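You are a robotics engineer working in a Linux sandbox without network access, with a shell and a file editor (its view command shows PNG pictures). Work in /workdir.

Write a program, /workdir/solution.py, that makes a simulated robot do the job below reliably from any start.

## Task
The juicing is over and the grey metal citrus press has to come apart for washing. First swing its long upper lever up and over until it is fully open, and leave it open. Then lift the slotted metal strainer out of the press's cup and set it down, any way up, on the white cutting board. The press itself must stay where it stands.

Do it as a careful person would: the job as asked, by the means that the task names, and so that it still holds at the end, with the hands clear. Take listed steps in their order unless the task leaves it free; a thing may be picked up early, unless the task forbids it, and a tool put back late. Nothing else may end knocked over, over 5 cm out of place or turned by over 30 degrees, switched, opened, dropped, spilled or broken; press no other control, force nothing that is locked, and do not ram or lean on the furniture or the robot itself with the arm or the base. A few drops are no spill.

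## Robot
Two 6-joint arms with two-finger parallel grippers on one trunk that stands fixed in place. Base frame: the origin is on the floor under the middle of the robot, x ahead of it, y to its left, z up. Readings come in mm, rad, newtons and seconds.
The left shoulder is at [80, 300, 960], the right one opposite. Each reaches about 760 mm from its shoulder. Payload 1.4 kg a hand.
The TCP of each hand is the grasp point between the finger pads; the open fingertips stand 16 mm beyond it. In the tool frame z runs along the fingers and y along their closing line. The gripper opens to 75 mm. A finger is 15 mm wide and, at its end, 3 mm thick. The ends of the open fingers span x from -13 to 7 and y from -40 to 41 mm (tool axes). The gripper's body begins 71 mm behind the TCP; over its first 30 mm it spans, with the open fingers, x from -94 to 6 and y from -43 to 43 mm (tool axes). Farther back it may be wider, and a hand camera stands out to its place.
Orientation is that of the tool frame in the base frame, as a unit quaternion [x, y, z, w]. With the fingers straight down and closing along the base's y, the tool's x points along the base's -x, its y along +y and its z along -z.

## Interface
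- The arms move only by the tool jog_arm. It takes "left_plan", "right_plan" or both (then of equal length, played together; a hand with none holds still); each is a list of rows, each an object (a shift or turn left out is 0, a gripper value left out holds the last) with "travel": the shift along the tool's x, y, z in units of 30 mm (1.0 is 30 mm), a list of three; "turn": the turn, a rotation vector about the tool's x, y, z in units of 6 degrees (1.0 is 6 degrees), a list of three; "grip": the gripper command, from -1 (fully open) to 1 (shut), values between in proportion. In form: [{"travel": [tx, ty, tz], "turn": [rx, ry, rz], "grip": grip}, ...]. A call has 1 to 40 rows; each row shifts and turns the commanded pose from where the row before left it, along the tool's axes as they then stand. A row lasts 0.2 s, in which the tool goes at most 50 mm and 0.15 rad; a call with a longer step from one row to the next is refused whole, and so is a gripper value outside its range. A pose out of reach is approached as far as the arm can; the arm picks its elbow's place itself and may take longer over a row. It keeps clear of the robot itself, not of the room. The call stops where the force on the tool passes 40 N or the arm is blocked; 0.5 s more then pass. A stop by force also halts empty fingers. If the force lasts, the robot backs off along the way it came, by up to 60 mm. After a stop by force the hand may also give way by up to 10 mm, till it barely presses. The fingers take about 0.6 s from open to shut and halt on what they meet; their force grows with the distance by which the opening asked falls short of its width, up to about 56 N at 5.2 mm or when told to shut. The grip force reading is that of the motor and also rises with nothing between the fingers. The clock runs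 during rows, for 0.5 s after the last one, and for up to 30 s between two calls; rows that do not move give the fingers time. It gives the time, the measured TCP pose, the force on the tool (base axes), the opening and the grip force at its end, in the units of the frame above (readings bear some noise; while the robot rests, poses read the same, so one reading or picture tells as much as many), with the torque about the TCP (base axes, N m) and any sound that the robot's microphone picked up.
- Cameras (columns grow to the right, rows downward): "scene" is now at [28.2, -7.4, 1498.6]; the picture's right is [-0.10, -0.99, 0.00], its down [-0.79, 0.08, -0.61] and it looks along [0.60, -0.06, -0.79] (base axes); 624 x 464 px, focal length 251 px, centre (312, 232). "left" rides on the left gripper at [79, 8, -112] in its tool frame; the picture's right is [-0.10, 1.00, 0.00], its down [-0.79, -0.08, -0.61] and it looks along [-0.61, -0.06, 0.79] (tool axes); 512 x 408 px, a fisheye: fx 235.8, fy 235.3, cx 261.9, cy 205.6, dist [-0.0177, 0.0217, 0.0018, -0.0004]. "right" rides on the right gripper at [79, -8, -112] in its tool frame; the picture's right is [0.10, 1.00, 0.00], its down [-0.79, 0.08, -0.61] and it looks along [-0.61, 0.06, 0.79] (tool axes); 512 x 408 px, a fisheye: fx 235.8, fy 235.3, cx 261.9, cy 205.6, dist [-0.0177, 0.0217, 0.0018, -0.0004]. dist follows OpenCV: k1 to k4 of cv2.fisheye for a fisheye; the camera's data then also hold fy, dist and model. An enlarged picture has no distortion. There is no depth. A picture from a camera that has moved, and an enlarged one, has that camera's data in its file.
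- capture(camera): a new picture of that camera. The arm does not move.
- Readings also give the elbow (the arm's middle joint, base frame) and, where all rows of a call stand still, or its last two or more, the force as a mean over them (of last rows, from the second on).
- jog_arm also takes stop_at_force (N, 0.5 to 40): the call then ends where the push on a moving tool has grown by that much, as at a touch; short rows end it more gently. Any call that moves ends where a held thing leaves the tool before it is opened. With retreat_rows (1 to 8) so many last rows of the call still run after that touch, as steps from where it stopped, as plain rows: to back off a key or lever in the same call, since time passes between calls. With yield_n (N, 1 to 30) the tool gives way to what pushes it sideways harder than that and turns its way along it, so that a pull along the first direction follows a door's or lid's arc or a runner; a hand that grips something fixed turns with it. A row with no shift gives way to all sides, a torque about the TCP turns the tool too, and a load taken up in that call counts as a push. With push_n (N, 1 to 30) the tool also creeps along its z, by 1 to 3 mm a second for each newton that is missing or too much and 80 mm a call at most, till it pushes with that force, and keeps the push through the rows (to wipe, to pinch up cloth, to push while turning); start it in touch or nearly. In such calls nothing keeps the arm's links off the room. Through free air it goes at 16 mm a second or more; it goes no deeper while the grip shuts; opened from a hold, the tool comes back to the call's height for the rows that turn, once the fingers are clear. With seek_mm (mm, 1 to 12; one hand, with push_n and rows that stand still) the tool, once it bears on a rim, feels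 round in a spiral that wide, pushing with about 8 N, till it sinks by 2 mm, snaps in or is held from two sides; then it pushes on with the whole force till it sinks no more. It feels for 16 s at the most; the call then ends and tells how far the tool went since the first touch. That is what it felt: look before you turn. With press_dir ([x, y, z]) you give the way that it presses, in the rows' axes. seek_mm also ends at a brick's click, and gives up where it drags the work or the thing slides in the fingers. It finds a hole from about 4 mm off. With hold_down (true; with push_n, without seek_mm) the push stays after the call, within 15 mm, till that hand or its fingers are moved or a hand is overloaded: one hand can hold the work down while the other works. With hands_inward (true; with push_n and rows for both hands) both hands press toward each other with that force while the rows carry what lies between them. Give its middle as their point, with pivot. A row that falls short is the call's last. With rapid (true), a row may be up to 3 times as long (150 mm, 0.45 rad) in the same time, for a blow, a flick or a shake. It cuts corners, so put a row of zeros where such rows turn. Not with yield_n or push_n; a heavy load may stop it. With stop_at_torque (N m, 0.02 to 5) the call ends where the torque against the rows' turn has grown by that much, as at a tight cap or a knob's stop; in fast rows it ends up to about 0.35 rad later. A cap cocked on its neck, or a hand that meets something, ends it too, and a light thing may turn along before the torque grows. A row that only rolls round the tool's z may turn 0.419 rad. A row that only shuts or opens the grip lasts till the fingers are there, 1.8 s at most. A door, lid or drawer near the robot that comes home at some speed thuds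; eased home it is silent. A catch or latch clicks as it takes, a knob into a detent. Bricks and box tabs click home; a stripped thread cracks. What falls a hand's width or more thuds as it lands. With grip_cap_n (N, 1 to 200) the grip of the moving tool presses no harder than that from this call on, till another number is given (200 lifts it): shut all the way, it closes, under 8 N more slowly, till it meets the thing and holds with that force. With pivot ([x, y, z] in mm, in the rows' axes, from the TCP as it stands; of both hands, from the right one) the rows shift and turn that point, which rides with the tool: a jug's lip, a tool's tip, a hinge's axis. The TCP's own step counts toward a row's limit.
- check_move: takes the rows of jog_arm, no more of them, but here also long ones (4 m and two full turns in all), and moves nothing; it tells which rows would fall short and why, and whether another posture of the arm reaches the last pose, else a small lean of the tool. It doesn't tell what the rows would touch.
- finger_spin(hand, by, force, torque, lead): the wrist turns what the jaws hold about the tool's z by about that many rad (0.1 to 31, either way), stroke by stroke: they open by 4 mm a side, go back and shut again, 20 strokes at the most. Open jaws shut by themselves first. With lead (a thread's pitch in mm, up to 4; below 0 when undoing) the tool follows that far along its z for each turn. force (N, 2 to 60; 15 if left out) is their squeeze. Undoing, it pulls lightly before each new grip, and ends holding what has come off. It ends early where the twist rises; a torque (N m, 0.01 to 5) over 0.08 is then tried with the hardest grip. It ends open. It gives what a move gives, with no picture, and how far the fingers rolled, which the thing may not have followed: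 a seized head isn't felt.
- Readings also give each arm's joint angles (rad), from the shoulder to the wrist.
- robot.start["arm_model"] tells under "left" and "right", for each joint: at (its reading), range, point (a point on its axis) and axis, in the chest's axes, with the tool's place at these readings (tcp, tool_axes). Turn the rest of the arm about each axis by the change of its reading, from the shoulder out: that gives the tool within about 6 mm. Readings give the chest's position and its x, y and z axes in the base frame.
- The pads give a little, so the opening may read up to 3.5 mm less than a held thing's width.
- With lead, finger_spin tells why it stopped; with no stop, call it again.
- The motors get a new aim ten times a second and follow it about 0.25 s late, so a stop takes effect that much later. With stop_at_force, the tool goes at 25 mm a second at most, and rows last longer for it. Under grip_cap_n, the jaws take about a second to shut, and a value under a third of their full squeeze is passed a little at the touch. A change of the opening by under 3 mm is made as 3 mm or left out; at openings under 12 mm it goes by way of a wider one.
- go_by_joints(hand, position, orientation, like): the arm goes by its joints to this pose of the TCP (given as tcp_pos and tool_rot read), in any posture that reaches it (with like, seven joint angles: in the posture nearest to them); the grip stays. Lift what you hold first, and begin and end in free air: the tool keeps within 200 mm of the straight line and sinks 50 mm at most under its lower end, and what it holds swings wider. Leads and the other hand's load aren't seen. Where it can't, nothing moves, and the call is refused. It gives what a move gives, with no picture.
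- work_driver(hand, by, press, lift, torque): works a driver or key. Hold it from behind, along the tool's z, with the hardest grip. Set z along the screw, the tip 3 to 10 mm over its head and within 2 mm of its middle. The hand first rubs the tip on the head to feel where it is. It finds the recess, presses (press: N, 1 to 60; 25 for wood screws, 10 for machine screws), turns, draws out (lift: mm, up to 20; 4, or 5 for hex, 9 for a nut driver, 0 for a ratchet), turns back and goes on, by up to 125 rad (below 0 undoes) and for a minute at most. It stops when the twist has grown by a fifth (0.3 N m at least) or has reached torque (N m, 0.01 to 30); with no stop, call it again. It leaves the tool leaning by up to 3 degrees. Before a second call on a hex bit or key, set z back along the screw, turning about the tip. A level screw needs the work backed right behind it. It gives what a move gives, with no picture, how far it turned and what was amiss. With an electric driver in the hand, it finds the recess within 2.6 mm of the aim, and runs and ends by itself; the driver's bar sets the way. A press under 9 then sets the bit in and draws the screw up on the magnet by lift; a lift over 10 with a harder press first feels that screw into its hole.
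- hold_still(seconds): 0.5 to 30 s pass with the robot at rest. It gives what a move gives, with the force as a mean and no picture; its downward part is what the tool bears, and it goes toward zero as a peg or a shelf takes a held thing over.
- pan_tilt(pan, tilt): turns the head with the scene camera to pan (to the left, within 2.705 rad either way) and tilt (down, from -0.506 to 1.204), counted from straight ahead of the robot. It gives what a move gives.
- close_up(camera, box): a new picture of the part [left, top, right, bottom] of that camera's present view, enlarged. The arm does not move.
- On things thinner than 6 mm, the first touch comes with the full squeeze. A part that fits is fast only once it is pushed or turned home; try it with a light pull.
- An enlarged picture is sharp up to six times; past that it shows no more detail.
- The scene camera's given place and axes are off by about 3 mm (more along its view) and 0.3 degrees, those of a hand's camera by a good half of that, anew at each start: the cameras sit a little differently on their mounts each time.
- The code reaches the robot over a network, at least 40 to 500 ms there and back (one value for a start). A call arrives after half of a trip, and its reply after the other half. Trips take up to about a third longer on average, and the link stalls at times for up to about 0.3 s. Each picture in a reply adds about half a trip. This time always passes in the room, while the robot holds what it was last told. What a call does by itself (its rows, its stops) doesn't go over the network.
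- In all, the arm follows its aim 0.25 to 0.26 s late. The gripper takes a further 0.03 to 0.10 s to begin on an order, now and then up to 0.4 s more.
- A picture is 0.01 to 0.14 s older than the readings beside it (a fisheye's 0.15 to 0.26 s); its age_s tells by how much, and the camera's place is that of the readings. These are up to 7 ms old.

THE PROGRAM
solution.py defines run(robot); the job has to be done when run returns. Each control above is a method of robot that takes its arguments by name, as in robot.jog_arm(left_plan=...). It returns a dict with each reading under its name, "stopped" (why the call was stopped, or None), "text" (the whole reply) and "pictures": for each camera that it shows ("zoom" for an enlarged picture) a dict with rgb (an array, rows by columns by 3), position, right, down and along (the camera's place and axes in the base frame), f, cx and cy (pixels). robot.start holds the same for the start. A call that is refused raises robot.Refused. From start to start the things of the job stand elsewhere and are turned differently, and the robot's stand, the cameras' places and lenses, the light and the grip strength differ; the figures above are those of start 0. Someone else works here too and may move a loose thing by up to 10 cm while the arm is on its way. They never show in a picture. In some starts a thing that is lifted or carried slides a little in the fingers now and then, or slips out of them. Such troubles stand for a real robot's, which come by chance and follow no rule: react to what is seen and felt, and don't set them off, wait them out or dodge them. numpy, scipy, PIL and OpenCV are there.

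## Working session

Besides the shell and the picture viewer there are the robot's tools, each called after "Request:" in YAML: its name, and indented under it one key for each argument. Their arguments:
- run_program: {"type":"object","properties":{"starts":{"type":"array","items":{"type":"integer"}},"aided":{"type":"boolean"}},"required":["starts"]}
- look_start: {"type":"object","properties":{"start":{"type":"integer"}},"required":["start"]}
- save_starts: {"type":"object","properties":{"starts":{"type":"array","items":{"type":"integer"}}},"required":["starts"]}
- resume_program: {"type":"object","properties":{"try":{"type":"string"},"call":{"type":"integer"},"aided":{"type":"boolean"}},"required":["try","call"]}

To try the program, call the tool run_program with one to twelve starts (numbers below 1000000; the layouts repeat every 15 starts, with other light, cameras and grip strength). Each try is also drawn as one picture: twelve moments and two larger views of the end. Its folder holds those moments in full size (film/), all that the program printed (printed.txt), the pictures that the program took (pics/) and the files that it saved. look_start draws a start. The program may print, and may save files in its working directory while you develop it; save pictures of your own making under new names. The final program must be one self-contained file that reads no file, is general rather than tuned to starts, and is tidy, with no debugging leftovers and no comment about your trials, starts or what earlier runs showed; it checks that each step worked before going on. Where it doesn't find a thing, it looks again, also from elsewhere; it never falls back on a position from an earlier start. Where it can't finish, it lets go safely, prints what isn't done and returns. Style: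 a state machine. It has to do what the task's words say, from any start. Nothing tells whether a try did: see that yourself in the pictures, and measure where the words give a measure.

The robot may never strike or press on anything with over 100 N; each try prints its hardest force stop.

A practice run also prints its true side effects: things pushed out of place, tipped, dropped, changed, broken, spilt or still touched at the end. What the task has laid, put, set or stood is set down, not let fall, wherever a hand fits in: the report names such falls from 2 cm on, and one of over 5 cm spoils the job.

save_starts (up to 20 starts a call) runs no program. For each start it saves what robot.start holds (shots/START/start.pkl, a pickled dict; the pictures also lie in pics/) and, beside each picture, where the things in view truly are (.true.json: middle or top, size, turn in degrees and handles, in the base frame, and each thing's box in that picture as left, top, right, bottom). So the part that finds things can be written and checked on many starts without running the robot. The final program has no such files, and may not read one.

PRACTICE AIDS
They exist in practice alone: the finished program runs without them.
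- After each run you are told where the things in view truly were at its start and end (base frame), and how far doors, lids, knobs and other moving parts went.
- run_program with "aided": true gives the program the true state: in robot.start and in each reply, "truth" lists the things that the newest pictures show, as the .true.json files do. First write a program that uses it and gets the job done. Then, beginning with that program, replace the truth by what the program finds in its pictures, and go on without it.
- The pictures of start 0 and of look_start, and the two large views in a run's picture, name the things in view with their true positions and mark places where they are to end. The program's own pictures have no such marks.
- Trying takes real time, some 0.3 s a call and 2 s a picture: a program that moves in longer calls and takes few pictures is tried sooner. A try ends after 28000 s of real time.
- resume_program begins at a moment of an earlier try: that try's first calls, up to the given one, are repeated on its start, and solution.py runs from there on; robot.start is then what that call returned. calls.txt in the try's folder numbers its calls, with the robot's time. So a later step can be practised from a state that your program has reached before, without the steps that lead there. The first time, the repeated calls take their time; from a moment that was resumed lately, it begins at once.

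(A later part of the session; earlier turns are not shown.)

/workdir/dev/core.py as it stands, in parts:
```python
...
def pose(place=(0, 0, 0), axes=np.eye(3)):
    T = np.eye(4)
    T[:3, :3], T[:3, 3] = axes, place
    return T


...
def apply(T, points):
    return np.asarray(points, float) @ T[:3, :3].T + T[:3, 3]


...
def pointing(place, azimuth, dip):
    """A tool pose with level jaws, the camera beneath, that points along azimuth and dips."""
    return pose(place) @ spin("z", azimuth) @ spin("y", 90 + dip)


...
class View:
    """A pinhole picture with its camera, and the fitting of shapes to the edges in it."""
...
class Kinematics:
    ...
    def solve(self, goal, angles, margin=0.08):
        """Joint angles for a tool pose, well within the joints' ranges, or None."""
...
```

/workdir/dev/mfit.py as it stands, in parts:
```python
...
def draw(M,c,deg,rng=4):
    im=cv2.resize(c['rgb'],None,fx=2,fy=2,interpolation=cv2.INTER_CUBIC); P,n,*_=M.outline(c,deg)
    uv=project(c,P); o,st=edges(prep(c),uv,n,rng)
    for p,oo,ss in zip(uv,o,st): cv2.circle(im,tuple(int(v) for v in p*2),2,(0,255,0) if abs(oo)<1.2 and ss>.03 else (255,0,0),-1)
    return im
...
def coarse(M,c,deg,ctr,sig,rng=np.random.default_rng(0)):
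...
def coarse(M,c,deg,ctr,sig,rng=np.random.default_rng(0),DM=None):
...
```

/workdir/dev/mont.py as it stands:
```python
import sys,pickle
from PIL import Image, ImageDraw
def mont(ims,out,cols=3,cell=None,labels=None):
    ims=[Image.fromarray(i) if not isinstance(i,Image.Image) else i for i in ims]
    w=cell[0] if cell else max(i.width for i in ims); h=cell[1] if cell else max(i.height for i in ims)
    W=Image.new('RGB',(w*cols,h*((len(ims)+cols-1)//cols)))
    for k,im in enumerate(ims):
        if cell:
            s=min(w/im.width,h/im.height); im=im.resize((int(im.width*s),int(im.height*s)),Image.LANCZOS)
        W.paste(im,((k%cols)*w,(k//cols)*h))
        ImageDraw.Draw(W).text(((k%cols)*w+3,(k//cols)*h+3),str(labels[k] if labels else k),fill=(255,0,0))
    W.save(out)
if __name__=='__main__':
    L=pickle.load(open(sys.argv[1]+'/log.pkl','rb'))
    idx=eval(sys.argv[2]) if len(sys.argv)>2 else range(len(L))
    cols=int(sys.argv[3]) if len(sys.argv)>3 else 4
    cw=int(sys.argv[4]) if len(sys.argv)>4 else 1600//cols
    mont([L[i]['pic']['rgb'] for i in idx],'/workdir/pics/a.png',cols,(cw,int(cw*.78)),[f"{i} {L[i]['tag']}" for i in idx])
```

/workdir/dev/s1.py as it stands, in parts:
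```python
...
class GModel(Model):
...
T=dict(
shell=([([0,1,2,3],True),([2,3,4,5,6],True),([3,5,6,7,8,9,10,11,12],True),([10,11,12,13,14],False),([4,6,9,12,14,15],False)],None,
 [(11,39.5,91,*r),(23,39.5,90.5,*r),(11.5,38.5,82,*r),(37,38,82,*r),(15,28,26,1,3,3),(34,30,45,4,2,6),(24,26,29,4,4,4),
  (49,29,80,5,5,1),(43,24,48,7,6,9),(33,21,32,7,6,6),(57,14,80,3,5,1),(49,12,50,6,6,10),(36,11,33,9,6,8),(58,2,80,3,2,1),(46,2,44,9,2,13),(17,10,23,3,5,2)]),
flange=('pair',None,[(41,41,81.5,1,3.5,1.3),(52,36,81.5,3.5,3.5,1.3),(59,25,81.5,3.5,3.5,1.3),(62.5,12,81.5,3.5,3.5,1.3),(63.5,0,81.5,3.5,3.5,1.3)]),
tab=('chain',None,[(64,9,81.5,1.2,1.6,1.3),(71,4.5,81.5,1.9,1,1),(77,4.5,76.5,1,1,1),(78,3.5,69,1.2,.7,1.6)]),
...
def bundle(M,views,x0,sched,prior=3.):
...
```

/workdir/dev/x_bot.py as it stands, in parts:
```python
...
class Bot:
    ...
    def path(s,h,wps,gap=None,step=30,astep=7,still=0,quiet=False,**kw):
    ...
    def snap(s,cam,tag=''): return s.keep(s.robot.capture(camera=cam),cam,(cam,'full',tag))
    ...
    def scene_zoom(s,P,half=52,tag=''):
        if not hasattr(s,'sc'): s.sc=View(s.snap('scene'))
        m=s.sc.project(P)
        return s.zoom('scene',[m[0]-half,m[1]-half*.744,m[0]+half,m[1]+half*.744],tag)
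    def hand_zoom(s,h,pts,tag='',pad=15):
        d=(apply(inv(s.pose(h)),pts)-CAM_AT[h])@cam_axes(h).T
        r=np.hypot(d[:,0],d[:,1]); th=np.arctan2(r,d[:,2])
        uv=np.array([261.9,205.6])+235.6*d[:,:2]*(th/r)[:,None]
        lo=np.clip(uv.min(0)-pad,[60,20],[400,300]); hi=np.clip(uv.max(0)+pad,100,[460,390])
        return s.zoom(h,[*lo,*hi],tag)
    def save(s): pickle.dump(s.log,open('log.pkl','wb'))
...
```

View /workdir/pics/a.png

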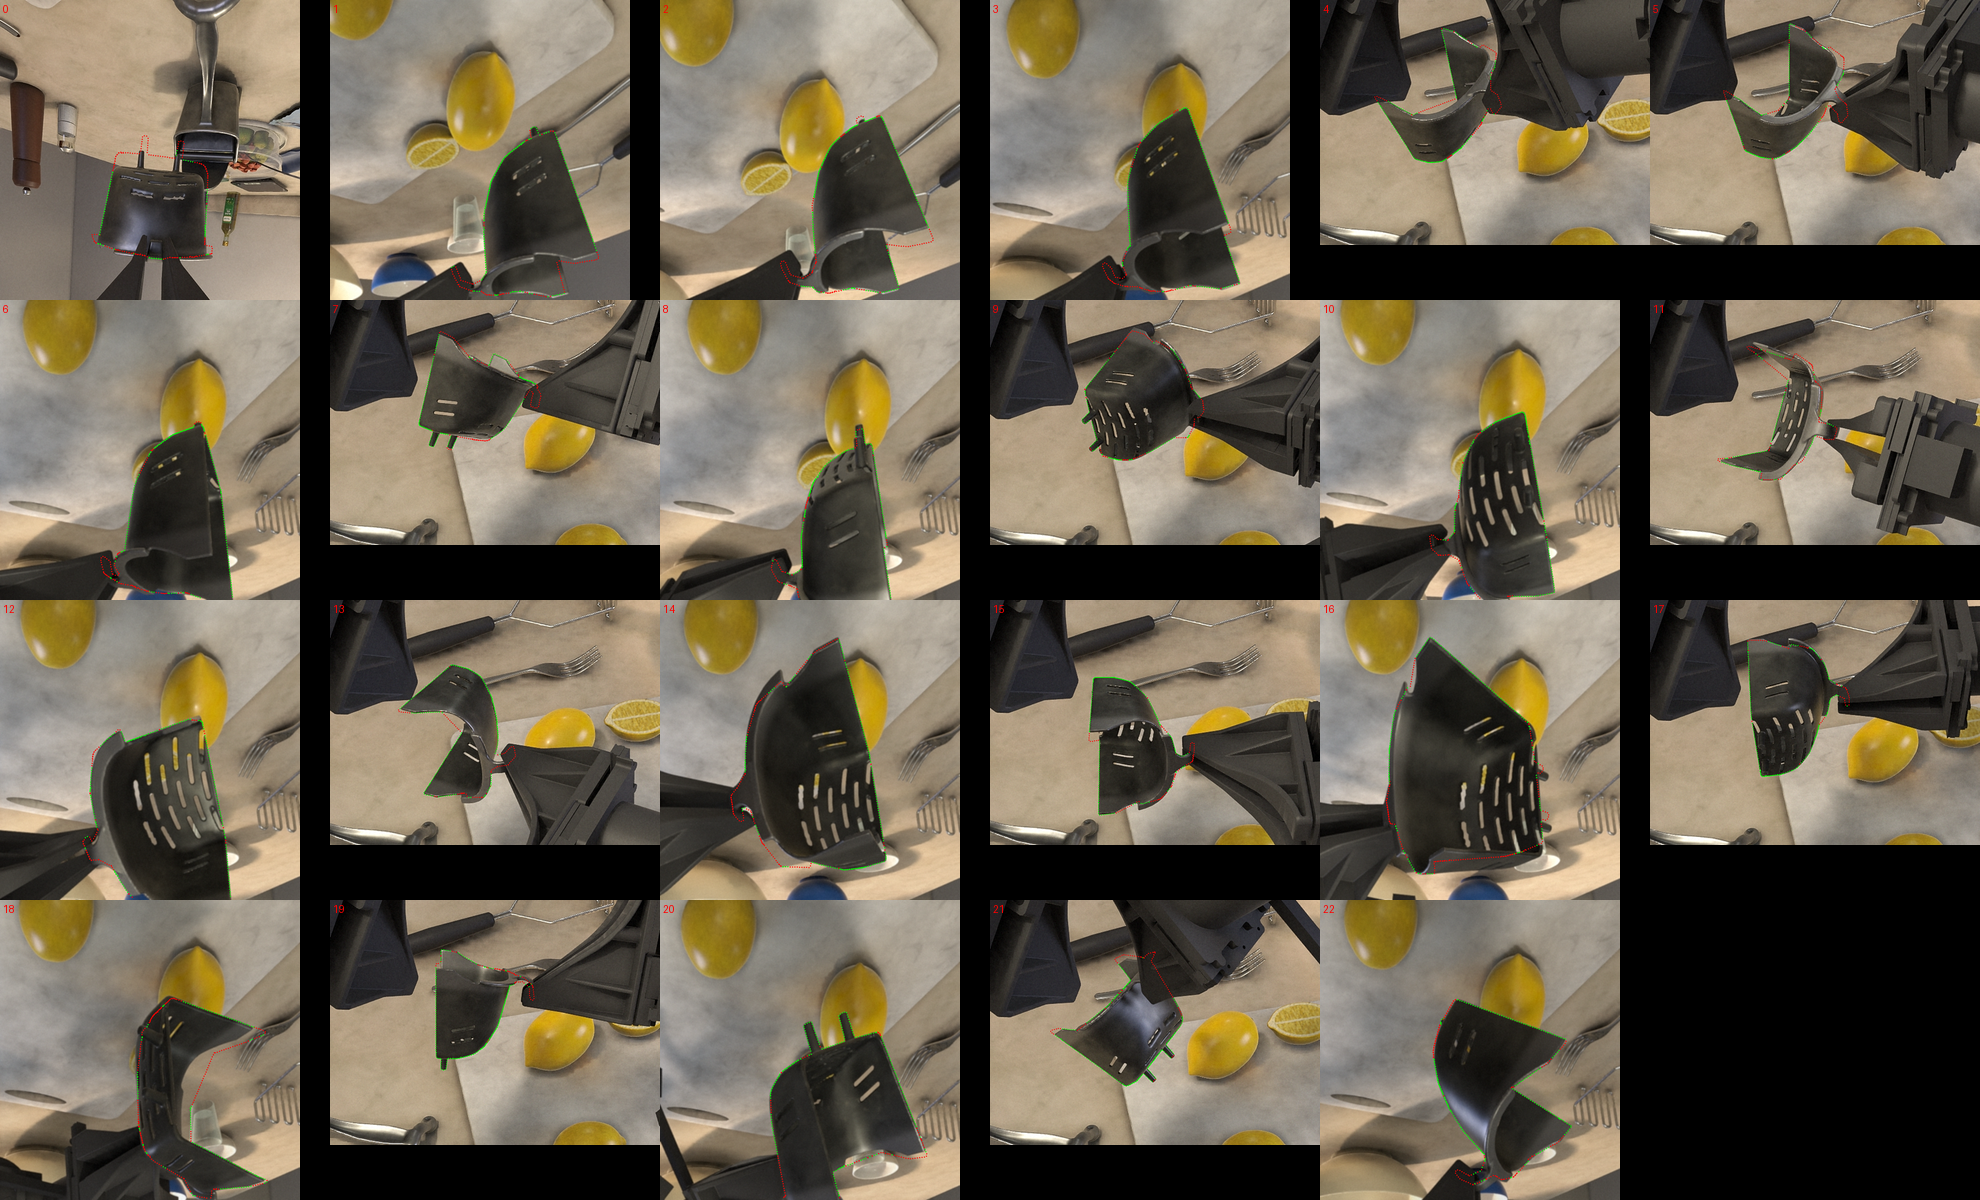

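```bash
cd /workdir/dev; cat > s2.py <<'E'
from s1 import *
T1,views=pickle.load(open('s1.pkl','rb'))
M=GModel(T1); M.x[0,2]-=2; M.x[1,2]-=2
for rnd in range(3):
    for v in views: v['c']=coarse(M,v['c'],0,np.array([45,0,52.]),[5,5,5,.04,.04,.04])
    bundle(M,views,M.x.copy(),[(10,0)]*3+[(14,1)]*6,5); bundle(M,views,M.x.copy(),[(8,1)]*10,5); bundle(M,views,M.x.copy(),[(5,1)]*8+[(3,1)]*4,4)
for n,ids in M.span.items(): print(n); print(M.x[ids])
pickle.dump(({n:(v[0],v[1],M.x[M.span[n]].tolist()) for n,v in T.items()},views),open('s2.pkl','wb'))
mont([draw(M,views[i]['c'],0) for i in (0,1,2,5,7,9,11,13,14,16,18,19)],'../pics/a.png',4,(450,420))
E
OMP_NUM_THREADS=1 python s2.py
cat > k1.py <<'E'
from core import *
import pickle
st=pickle.load(open('../shots/1/start.pkl','rb'))
K=Kinematics(st['arm_model']['right'],np.array(st['chest position']))
print(np.degrees(K.range).round(), K.points.round(), K.axes.round(2), K.tool.round(2))
def maxdip(p,az):
    q=K.zero.copy(); best=None
    for dip in range(60,135,3):
        r=K.solve(pointing(p,az,dip),q)
        if r is not None: best=dip; q=r
    return best
for z in (995,1040):
  for az in (0,30,63,90):
    print('z',z,'az',az)
    for y in (-150,-300,-450): print('  y',y,[maxdip((x,y,z),az) for x in (350,400,450,500,550,600,650)])
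E
OMP_NUM_THREADS=1 python k1.py
```

```text
14 1 0.729 [0.7 0.7 0.7 0.8 0.7 0.7 0.8 0.8 0.8 0.6 0.8 0.5 0.8 0.8 0.7 0.8 0.7 0.8 0.4 0.8 0.8 0.8 0.7]
8 1 0.786 [0.7 0.8 0.8 0.8 0.8 0.8 0.8 0.8 0.8 0.7 0.9 0.6 0.8 0.9 0.7 0.9 0.8 0.8 0.7 0.8 0.8 0.9 0.9]
3 1 0.823 [0.8 0.8 0.8 0.8 0.8 0.8 0.8 0.9 0.9 0.9 0.9 0.7 0.8 0.9 0.8 0.9 0.8 0.9 0.8 0.9 0.8 0.9 0.9]
14 1 0.792 [0.7 0.6 0.8 0.8 0.8 0.8 0.8 0.8 0.8 0.8 0.9 0.7 0.8 0.9 0.8 0.9 0.8 0.8 0.8 0.8 0.7 0.9 0.8]
8 1 0.815 [0.8 0.7 0.8 0.8 0.8 0.8 0.7 0.9 0.8 0.8 0.9 0.7 0.8 0.9 0.8 0.9 0.8 0.8 0.8 0.8 0.7 0.9 0.8]
3 1 0.834 [0.8 0.7 0.8 0.9 0.8 0.8 0.8 0.9 0.9 0.8 0.9 0.8 0.9 0.9 0.8 0.9 0.8 0.9 0.8 0.9 0.8 0.9 0.9]
14 1 0.799 [0.7 0.7 0.8 0.8 0.8 0.8 0.7 0.8 0.8 0.7 0.9 0.7 0.8 0.9 0.8 0.9 0.8 0.8 0.8 0.8 0.7 0.9 0.8]
8 1 0.812 [0.7 0.7 0.8 0.8 0.8 0.8 0.7 0.9 0.8 0.8 0.9 0.7 0.9 0.9 0.8 0.9 0.8 0.8 0.8 0.8 0.7 0.9 0.9]
3 1 0.837 [0.8 0.7 0.8 0.9 0.8 0.8 0.8 0.9 0.8 0.8 0.9 0.8 0.9 0.9 0.8 0.9 0.8 0.9 0.8 0.9 0.8 0.9 0.9]
shell
[[10.8 42.4 88.   0.5  0.5  1.1]
 [19.6 42.2 88.4  0.8  0.5  0.5]
 [11.5 41.6 83.3  1.1  0.6  5.5]
 [37.2 41.2 79.1  0.7  0.6  1.3]
 [15.  31.8 25.   2.8  0.5  0.7]
 [34.  30.  45.   4.   2.   6. ]
 [25.1 30.4 28.4  8.7  2.5  3.9]
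 [50.6 30.2 79.7  6.3  6.1  0.7]
 [44.1 23.8 48.   7.6  4.8 10.5]
 [33.  22.9 31.2  9.7 10.3  4.7]
 [57.1 12.1 79.1  5.3  4.4  0.5]
 [49.2 12.  50.9  6.8  7.6  8.9]
 [38.7 18.  37.  10.8 13.5  4.9]
 [59.3  1.6 79.5  4.3  2.   0.9]
 [45.   5.  45.8  8.8  2.  11.8]
 [16.3 11.8 23.4  3.7  5.1  0.5]]
flange
[[41.3 43.9 82.4  2.5  3.6  0.9]
 [52.  37.  80.2  4.6  5.2  1.2]
 [59.3 25.4 79.1  3.9  6.1  1.9]
 [63.2 14.1 78.7  2.7  7.4  1.9]
 [63.6  0.  79.7  4.1  3.7  1.3]]
tab
[[64.9  9.4 79.4  1.2  1.5  1.8]
 [69.7  5.3 79.3  1.   1.2  0.5]
 [77.7  4.3 77.1  0.8  0.5  0.5]
 [79.   3.8 67.9  2.2  0.8  2.4]]
peg
[[17.3 13.8 11.6  1.9  2.   0.5]
 [17.6 13.8 21.9  2.3  2.4  1. ]]
[[-148.  173.]
 [ -88.  118.]
 [   2.  175.]
 [ -88.   88.]
 [   2.  178.]
 [-118.  118.]] [[  60. -300.  919.]
 [  76. -312.  960.]
 [  81. -315. 1224.]
 [ 281. -461. 1274.]
 [ 313. -485. 1201.]
 [ 281. -462. 1165.]] [[ 0.    0.    1.  ]
 [ 0.59  0.81  0.  ]
 [ 0.59  0.81  0.  ]
 [ 0.59  0.81  0.  ]
 [-0.81  0.59 -0.  ]
 [-0.   -0.01 -1.  ]] [[-1.0000e+00  1.0000e-02 -0.0000e+00  2.3650e+02]
 [ 1.0000e-02  1.0000e+00 -1.0000e-02 -4.6260e+02]
 [ 0.0000e+00 -1.0000e-02 -1.0000e+00  1.0342e+03]
 [ 0.0000e+00  0.0000e+00  0.0000e+00  1.0000e+00]]
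z 995 az 0
  y -150 [90, 84, 78, 72, 66, None, None]
  y -300 [90, 87, 84, 78, 69, 60, None]
  y -450 [90, 84, 78, 72, 66, None, None]
z 995 az 30
  y -150 [90, 84, 78, 72, 66, None, None]
  y -300 [93, 87, 84, 75, 69, None, None]
  y -450 [90, 84, 78, 69, 60, None, None]
z 995 az 63
  y -150 [90, 84, 78, 69, 60, None, None]
  y -300 [96, 90, 81, 69, None, None, None]
  y -450 [120, None, None, None, None, None, None]
z 995 az 90
  y -150 [93, 84, 72, None, None, None, None]
  y -300 [123, 114, None, None, None, None, None]
  y -450 [132, 132, 132, 132, None, None, None]
z 1040 az 0
  y -150 [78, 75, 72, 66, None, None, None]
  y -300 [81, 78, 75, 69, 63, None, None]
  y -450 [78, 75, 72, 66, None, None, None]
z 1040 az 30
  y -150 [81, 78, 72, 66, 60, None, None]
  y -300 [81, 78, 75, 69, 60, None, None]
  y -450 [75, 69, 66, 60, None, None, None]
z 1040 az 63
  y -150 [78, 75, 69, 60, None, None, None]
  y -300 [72, 69, 63, None, None, None, None]
  y -450 [None, None, None, None, None, None, None]
z 1040 az 90
  y -150 [72, 63, None, None, None, None, None]
  y -300 [None, None, None, None, None, None, None]
  y -450 [132, 132, 132, None, None, None, None]
```

```bash
cd /workdir/dev; python - <<'E'
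import pickle,numpy as np,json
from mont import mont
ims=[]
for s in range(15):
    st=pickle.load(open(f'../shots/{s}/start.pkl','rb')); c=st['pictures']['scene']
    tr=json.load(open(f'../shots/{s}/pics/000_scene.true.json')); tr=tr if isinstance(tr,list) else tr.get('things',tr)
    b=[t for t in tr if t['name']=='board']
    print(s,np.round(st['left_tcp_pos']),np.round(st['right_tcp_pos']),st['head pan, tilt'],round(c['f']),np.round(c['position']),b[0]['top'] if b else None,b[0]['yaw'] if b else None)
    ims.append(c['rgb'])
print(st.keys())
mont([ims[i] for i in (0,1,2,3,5,6,8,11,13)],'../pics/a.png',3)
E
```

```text
0 [306. 300. 885.] [ 293. -378.  884.] [-0.099, 0.918] 251 [  28.   -7. 1499.] [550.0, -287.0, 921.0] 1.0
1 [ 306.  300. 1033.] [ 237. -463. 1034.] [-0.311, 0.888] 249 [  26.  -23. 1501.] [474.0, -292.0, 921.0] -95.0
2 [ 306.  300. 1032.] [ 242. -468. 1034.] [-0.187, 0.819] 238 [  32.  -15. 1506.] [442.0, -252.0, 921.0] 90.0
3 [306. 300. 890.] [ 306. -300.  884.] [-0.164, 0.654] 270 [  40.  -14. 1520.] [560.0, -324.0, 921.0] 90.0
4 [ 237.  463. 1035.] [ 299. -246.  884.] [-0.065, 0.942] 248 [  27.   -5. 1497.] [510.0, -417.0, 921.0] 90.0
5 [398. 302. 885.] [ 306. -300.  885.] [-0.419, 0.787] 240 [  28.  -33. 1509.] [575.0, -328.0, 921.0] -102.0
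6 [300. 246. 886.] [ 302. -244.  885.] [-0.335, 0.768] 247 [  32.  -27. 1510.] [549.0, -326.0, 921.0] -72.0
7 [ 238.  461. 1034.] [ 300. -246.  884.] [-0.321, 0.826] 310 [  29.  -25. 1506.] [493.0, -338.0, 921.0] -93.0
8 [ 305.  300. 1033.] [ 237. -462. 1034.] [-0.358, 0.773] 247 [  31.  -29. 1510.] [459.0, -380.0, 921.0] 90.0
9 [305. 300. 885.] [ 306. -298.  885.] [-0.22, 0.702] 258 [  37.  -18. 1516.] [526.0, -299.0, 921.0] -77.0
10 [ 238.  461. 1034.] [ 299. -244.  884.] [-0.04, 0.944] 321 [  27.   -3. 1497.] [553.0, -391.0, 921.0] 82.0
11 [304. 300. 890.] [ 298. -247.  884.] [-0.363, 0.789] 246 [  30.  -29. 1509.] [542.0, -359.0, 921.0] 107.0
12 [ 238.  461. 1034.] [ 299. -244.  884.] [-0.288, 0.983] 301 [  22.  -20. 1494.] [544.0, -387.0, 921.0] 174.0
13 [304. 300. 892.] [ 299. -245.  886.] [-0.288, 0.812] 257 [  31.  -23. 1507.] [540.0, -360.0, 921.0] -67.0
14 [ 238.  461. 1034.] [ 299. -244.  884.] [-0.12, 0.805] 259 [  34.  -10. 1508.] [521.0, -397.0, 921.0] 97.0
dict_keys(['stopped', 'text', 'time', 'left_tcp_pos', 'left_tool_rot', 'left_wrist_force', 'left_wrist_torque', 'left_finger_gap', 'left_gripper_force', 'left_joint angles', 'left_elbow', 'right_tcp_pos', 'right_tool_rot', 'right_wrist_force', 'right_wrist_torque', 'right_finger_gap', 'right_gripper_force', 'right_joint angles', 'right_elbow', 'chest position', 'chest axes', 'head pan, tilt', 'pictures', 'arm_model'])
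```

View /workdir/pics/a.png

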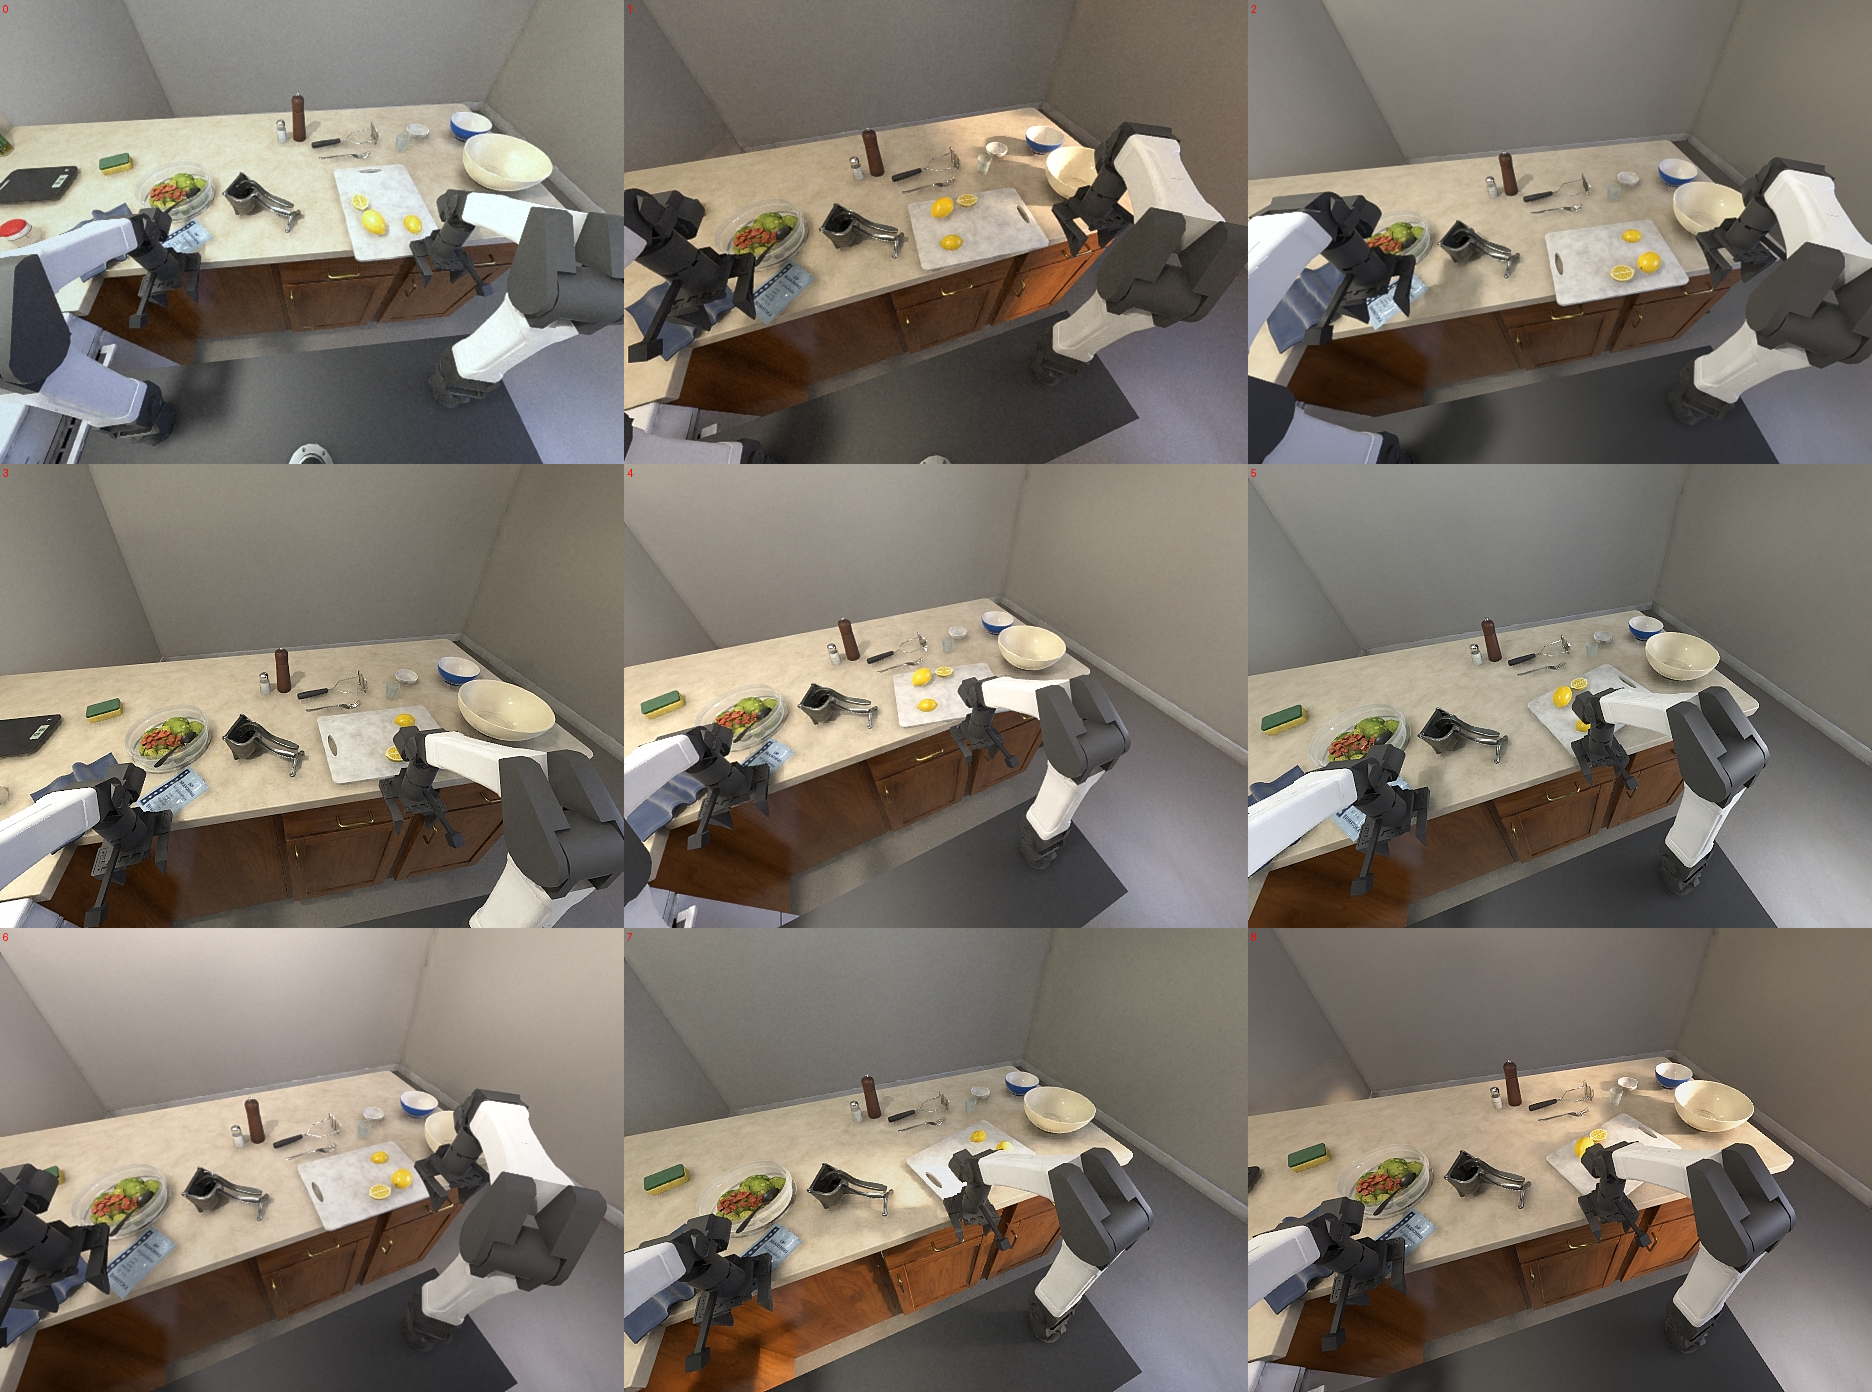

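```bash
cd /workdir/dev; cat > e7.py <<'E'
def run(robot):
    b=Bot(robot)
    park={'left':pointing((300,360,1075),15,62),'right':pointing((250,-490,1060),-45,70)}
    for h in ('left','right'):
        T=b.cmd[h].copy(); T[2,3]=1015
        b.path(h,[T,park[h]])
    b.r={**b.r,**robot.pan_tilt(pan=-0.2,tilt=0.82)}
    b.sc=View(b.snap('scene'))
    b.scene_zoom([520,-330,920],125,'board')
    b.scene_zoom([540,70,960],65,'press')
    for gap in (75,30):
        for h in ('left','right'):
            if gap<75: b.path(h,[],gap=gap,still=3)
            b.hand_zoom(h,apply(b.pose(h),[[0,60,-25],[0,-60,-25],[0,50,40],[0,-50,40]]),gap,pad=5)
    b.save()
E
cat core.py x_bot.py e7.py > ../solution.py
```

```text
(no output)
```

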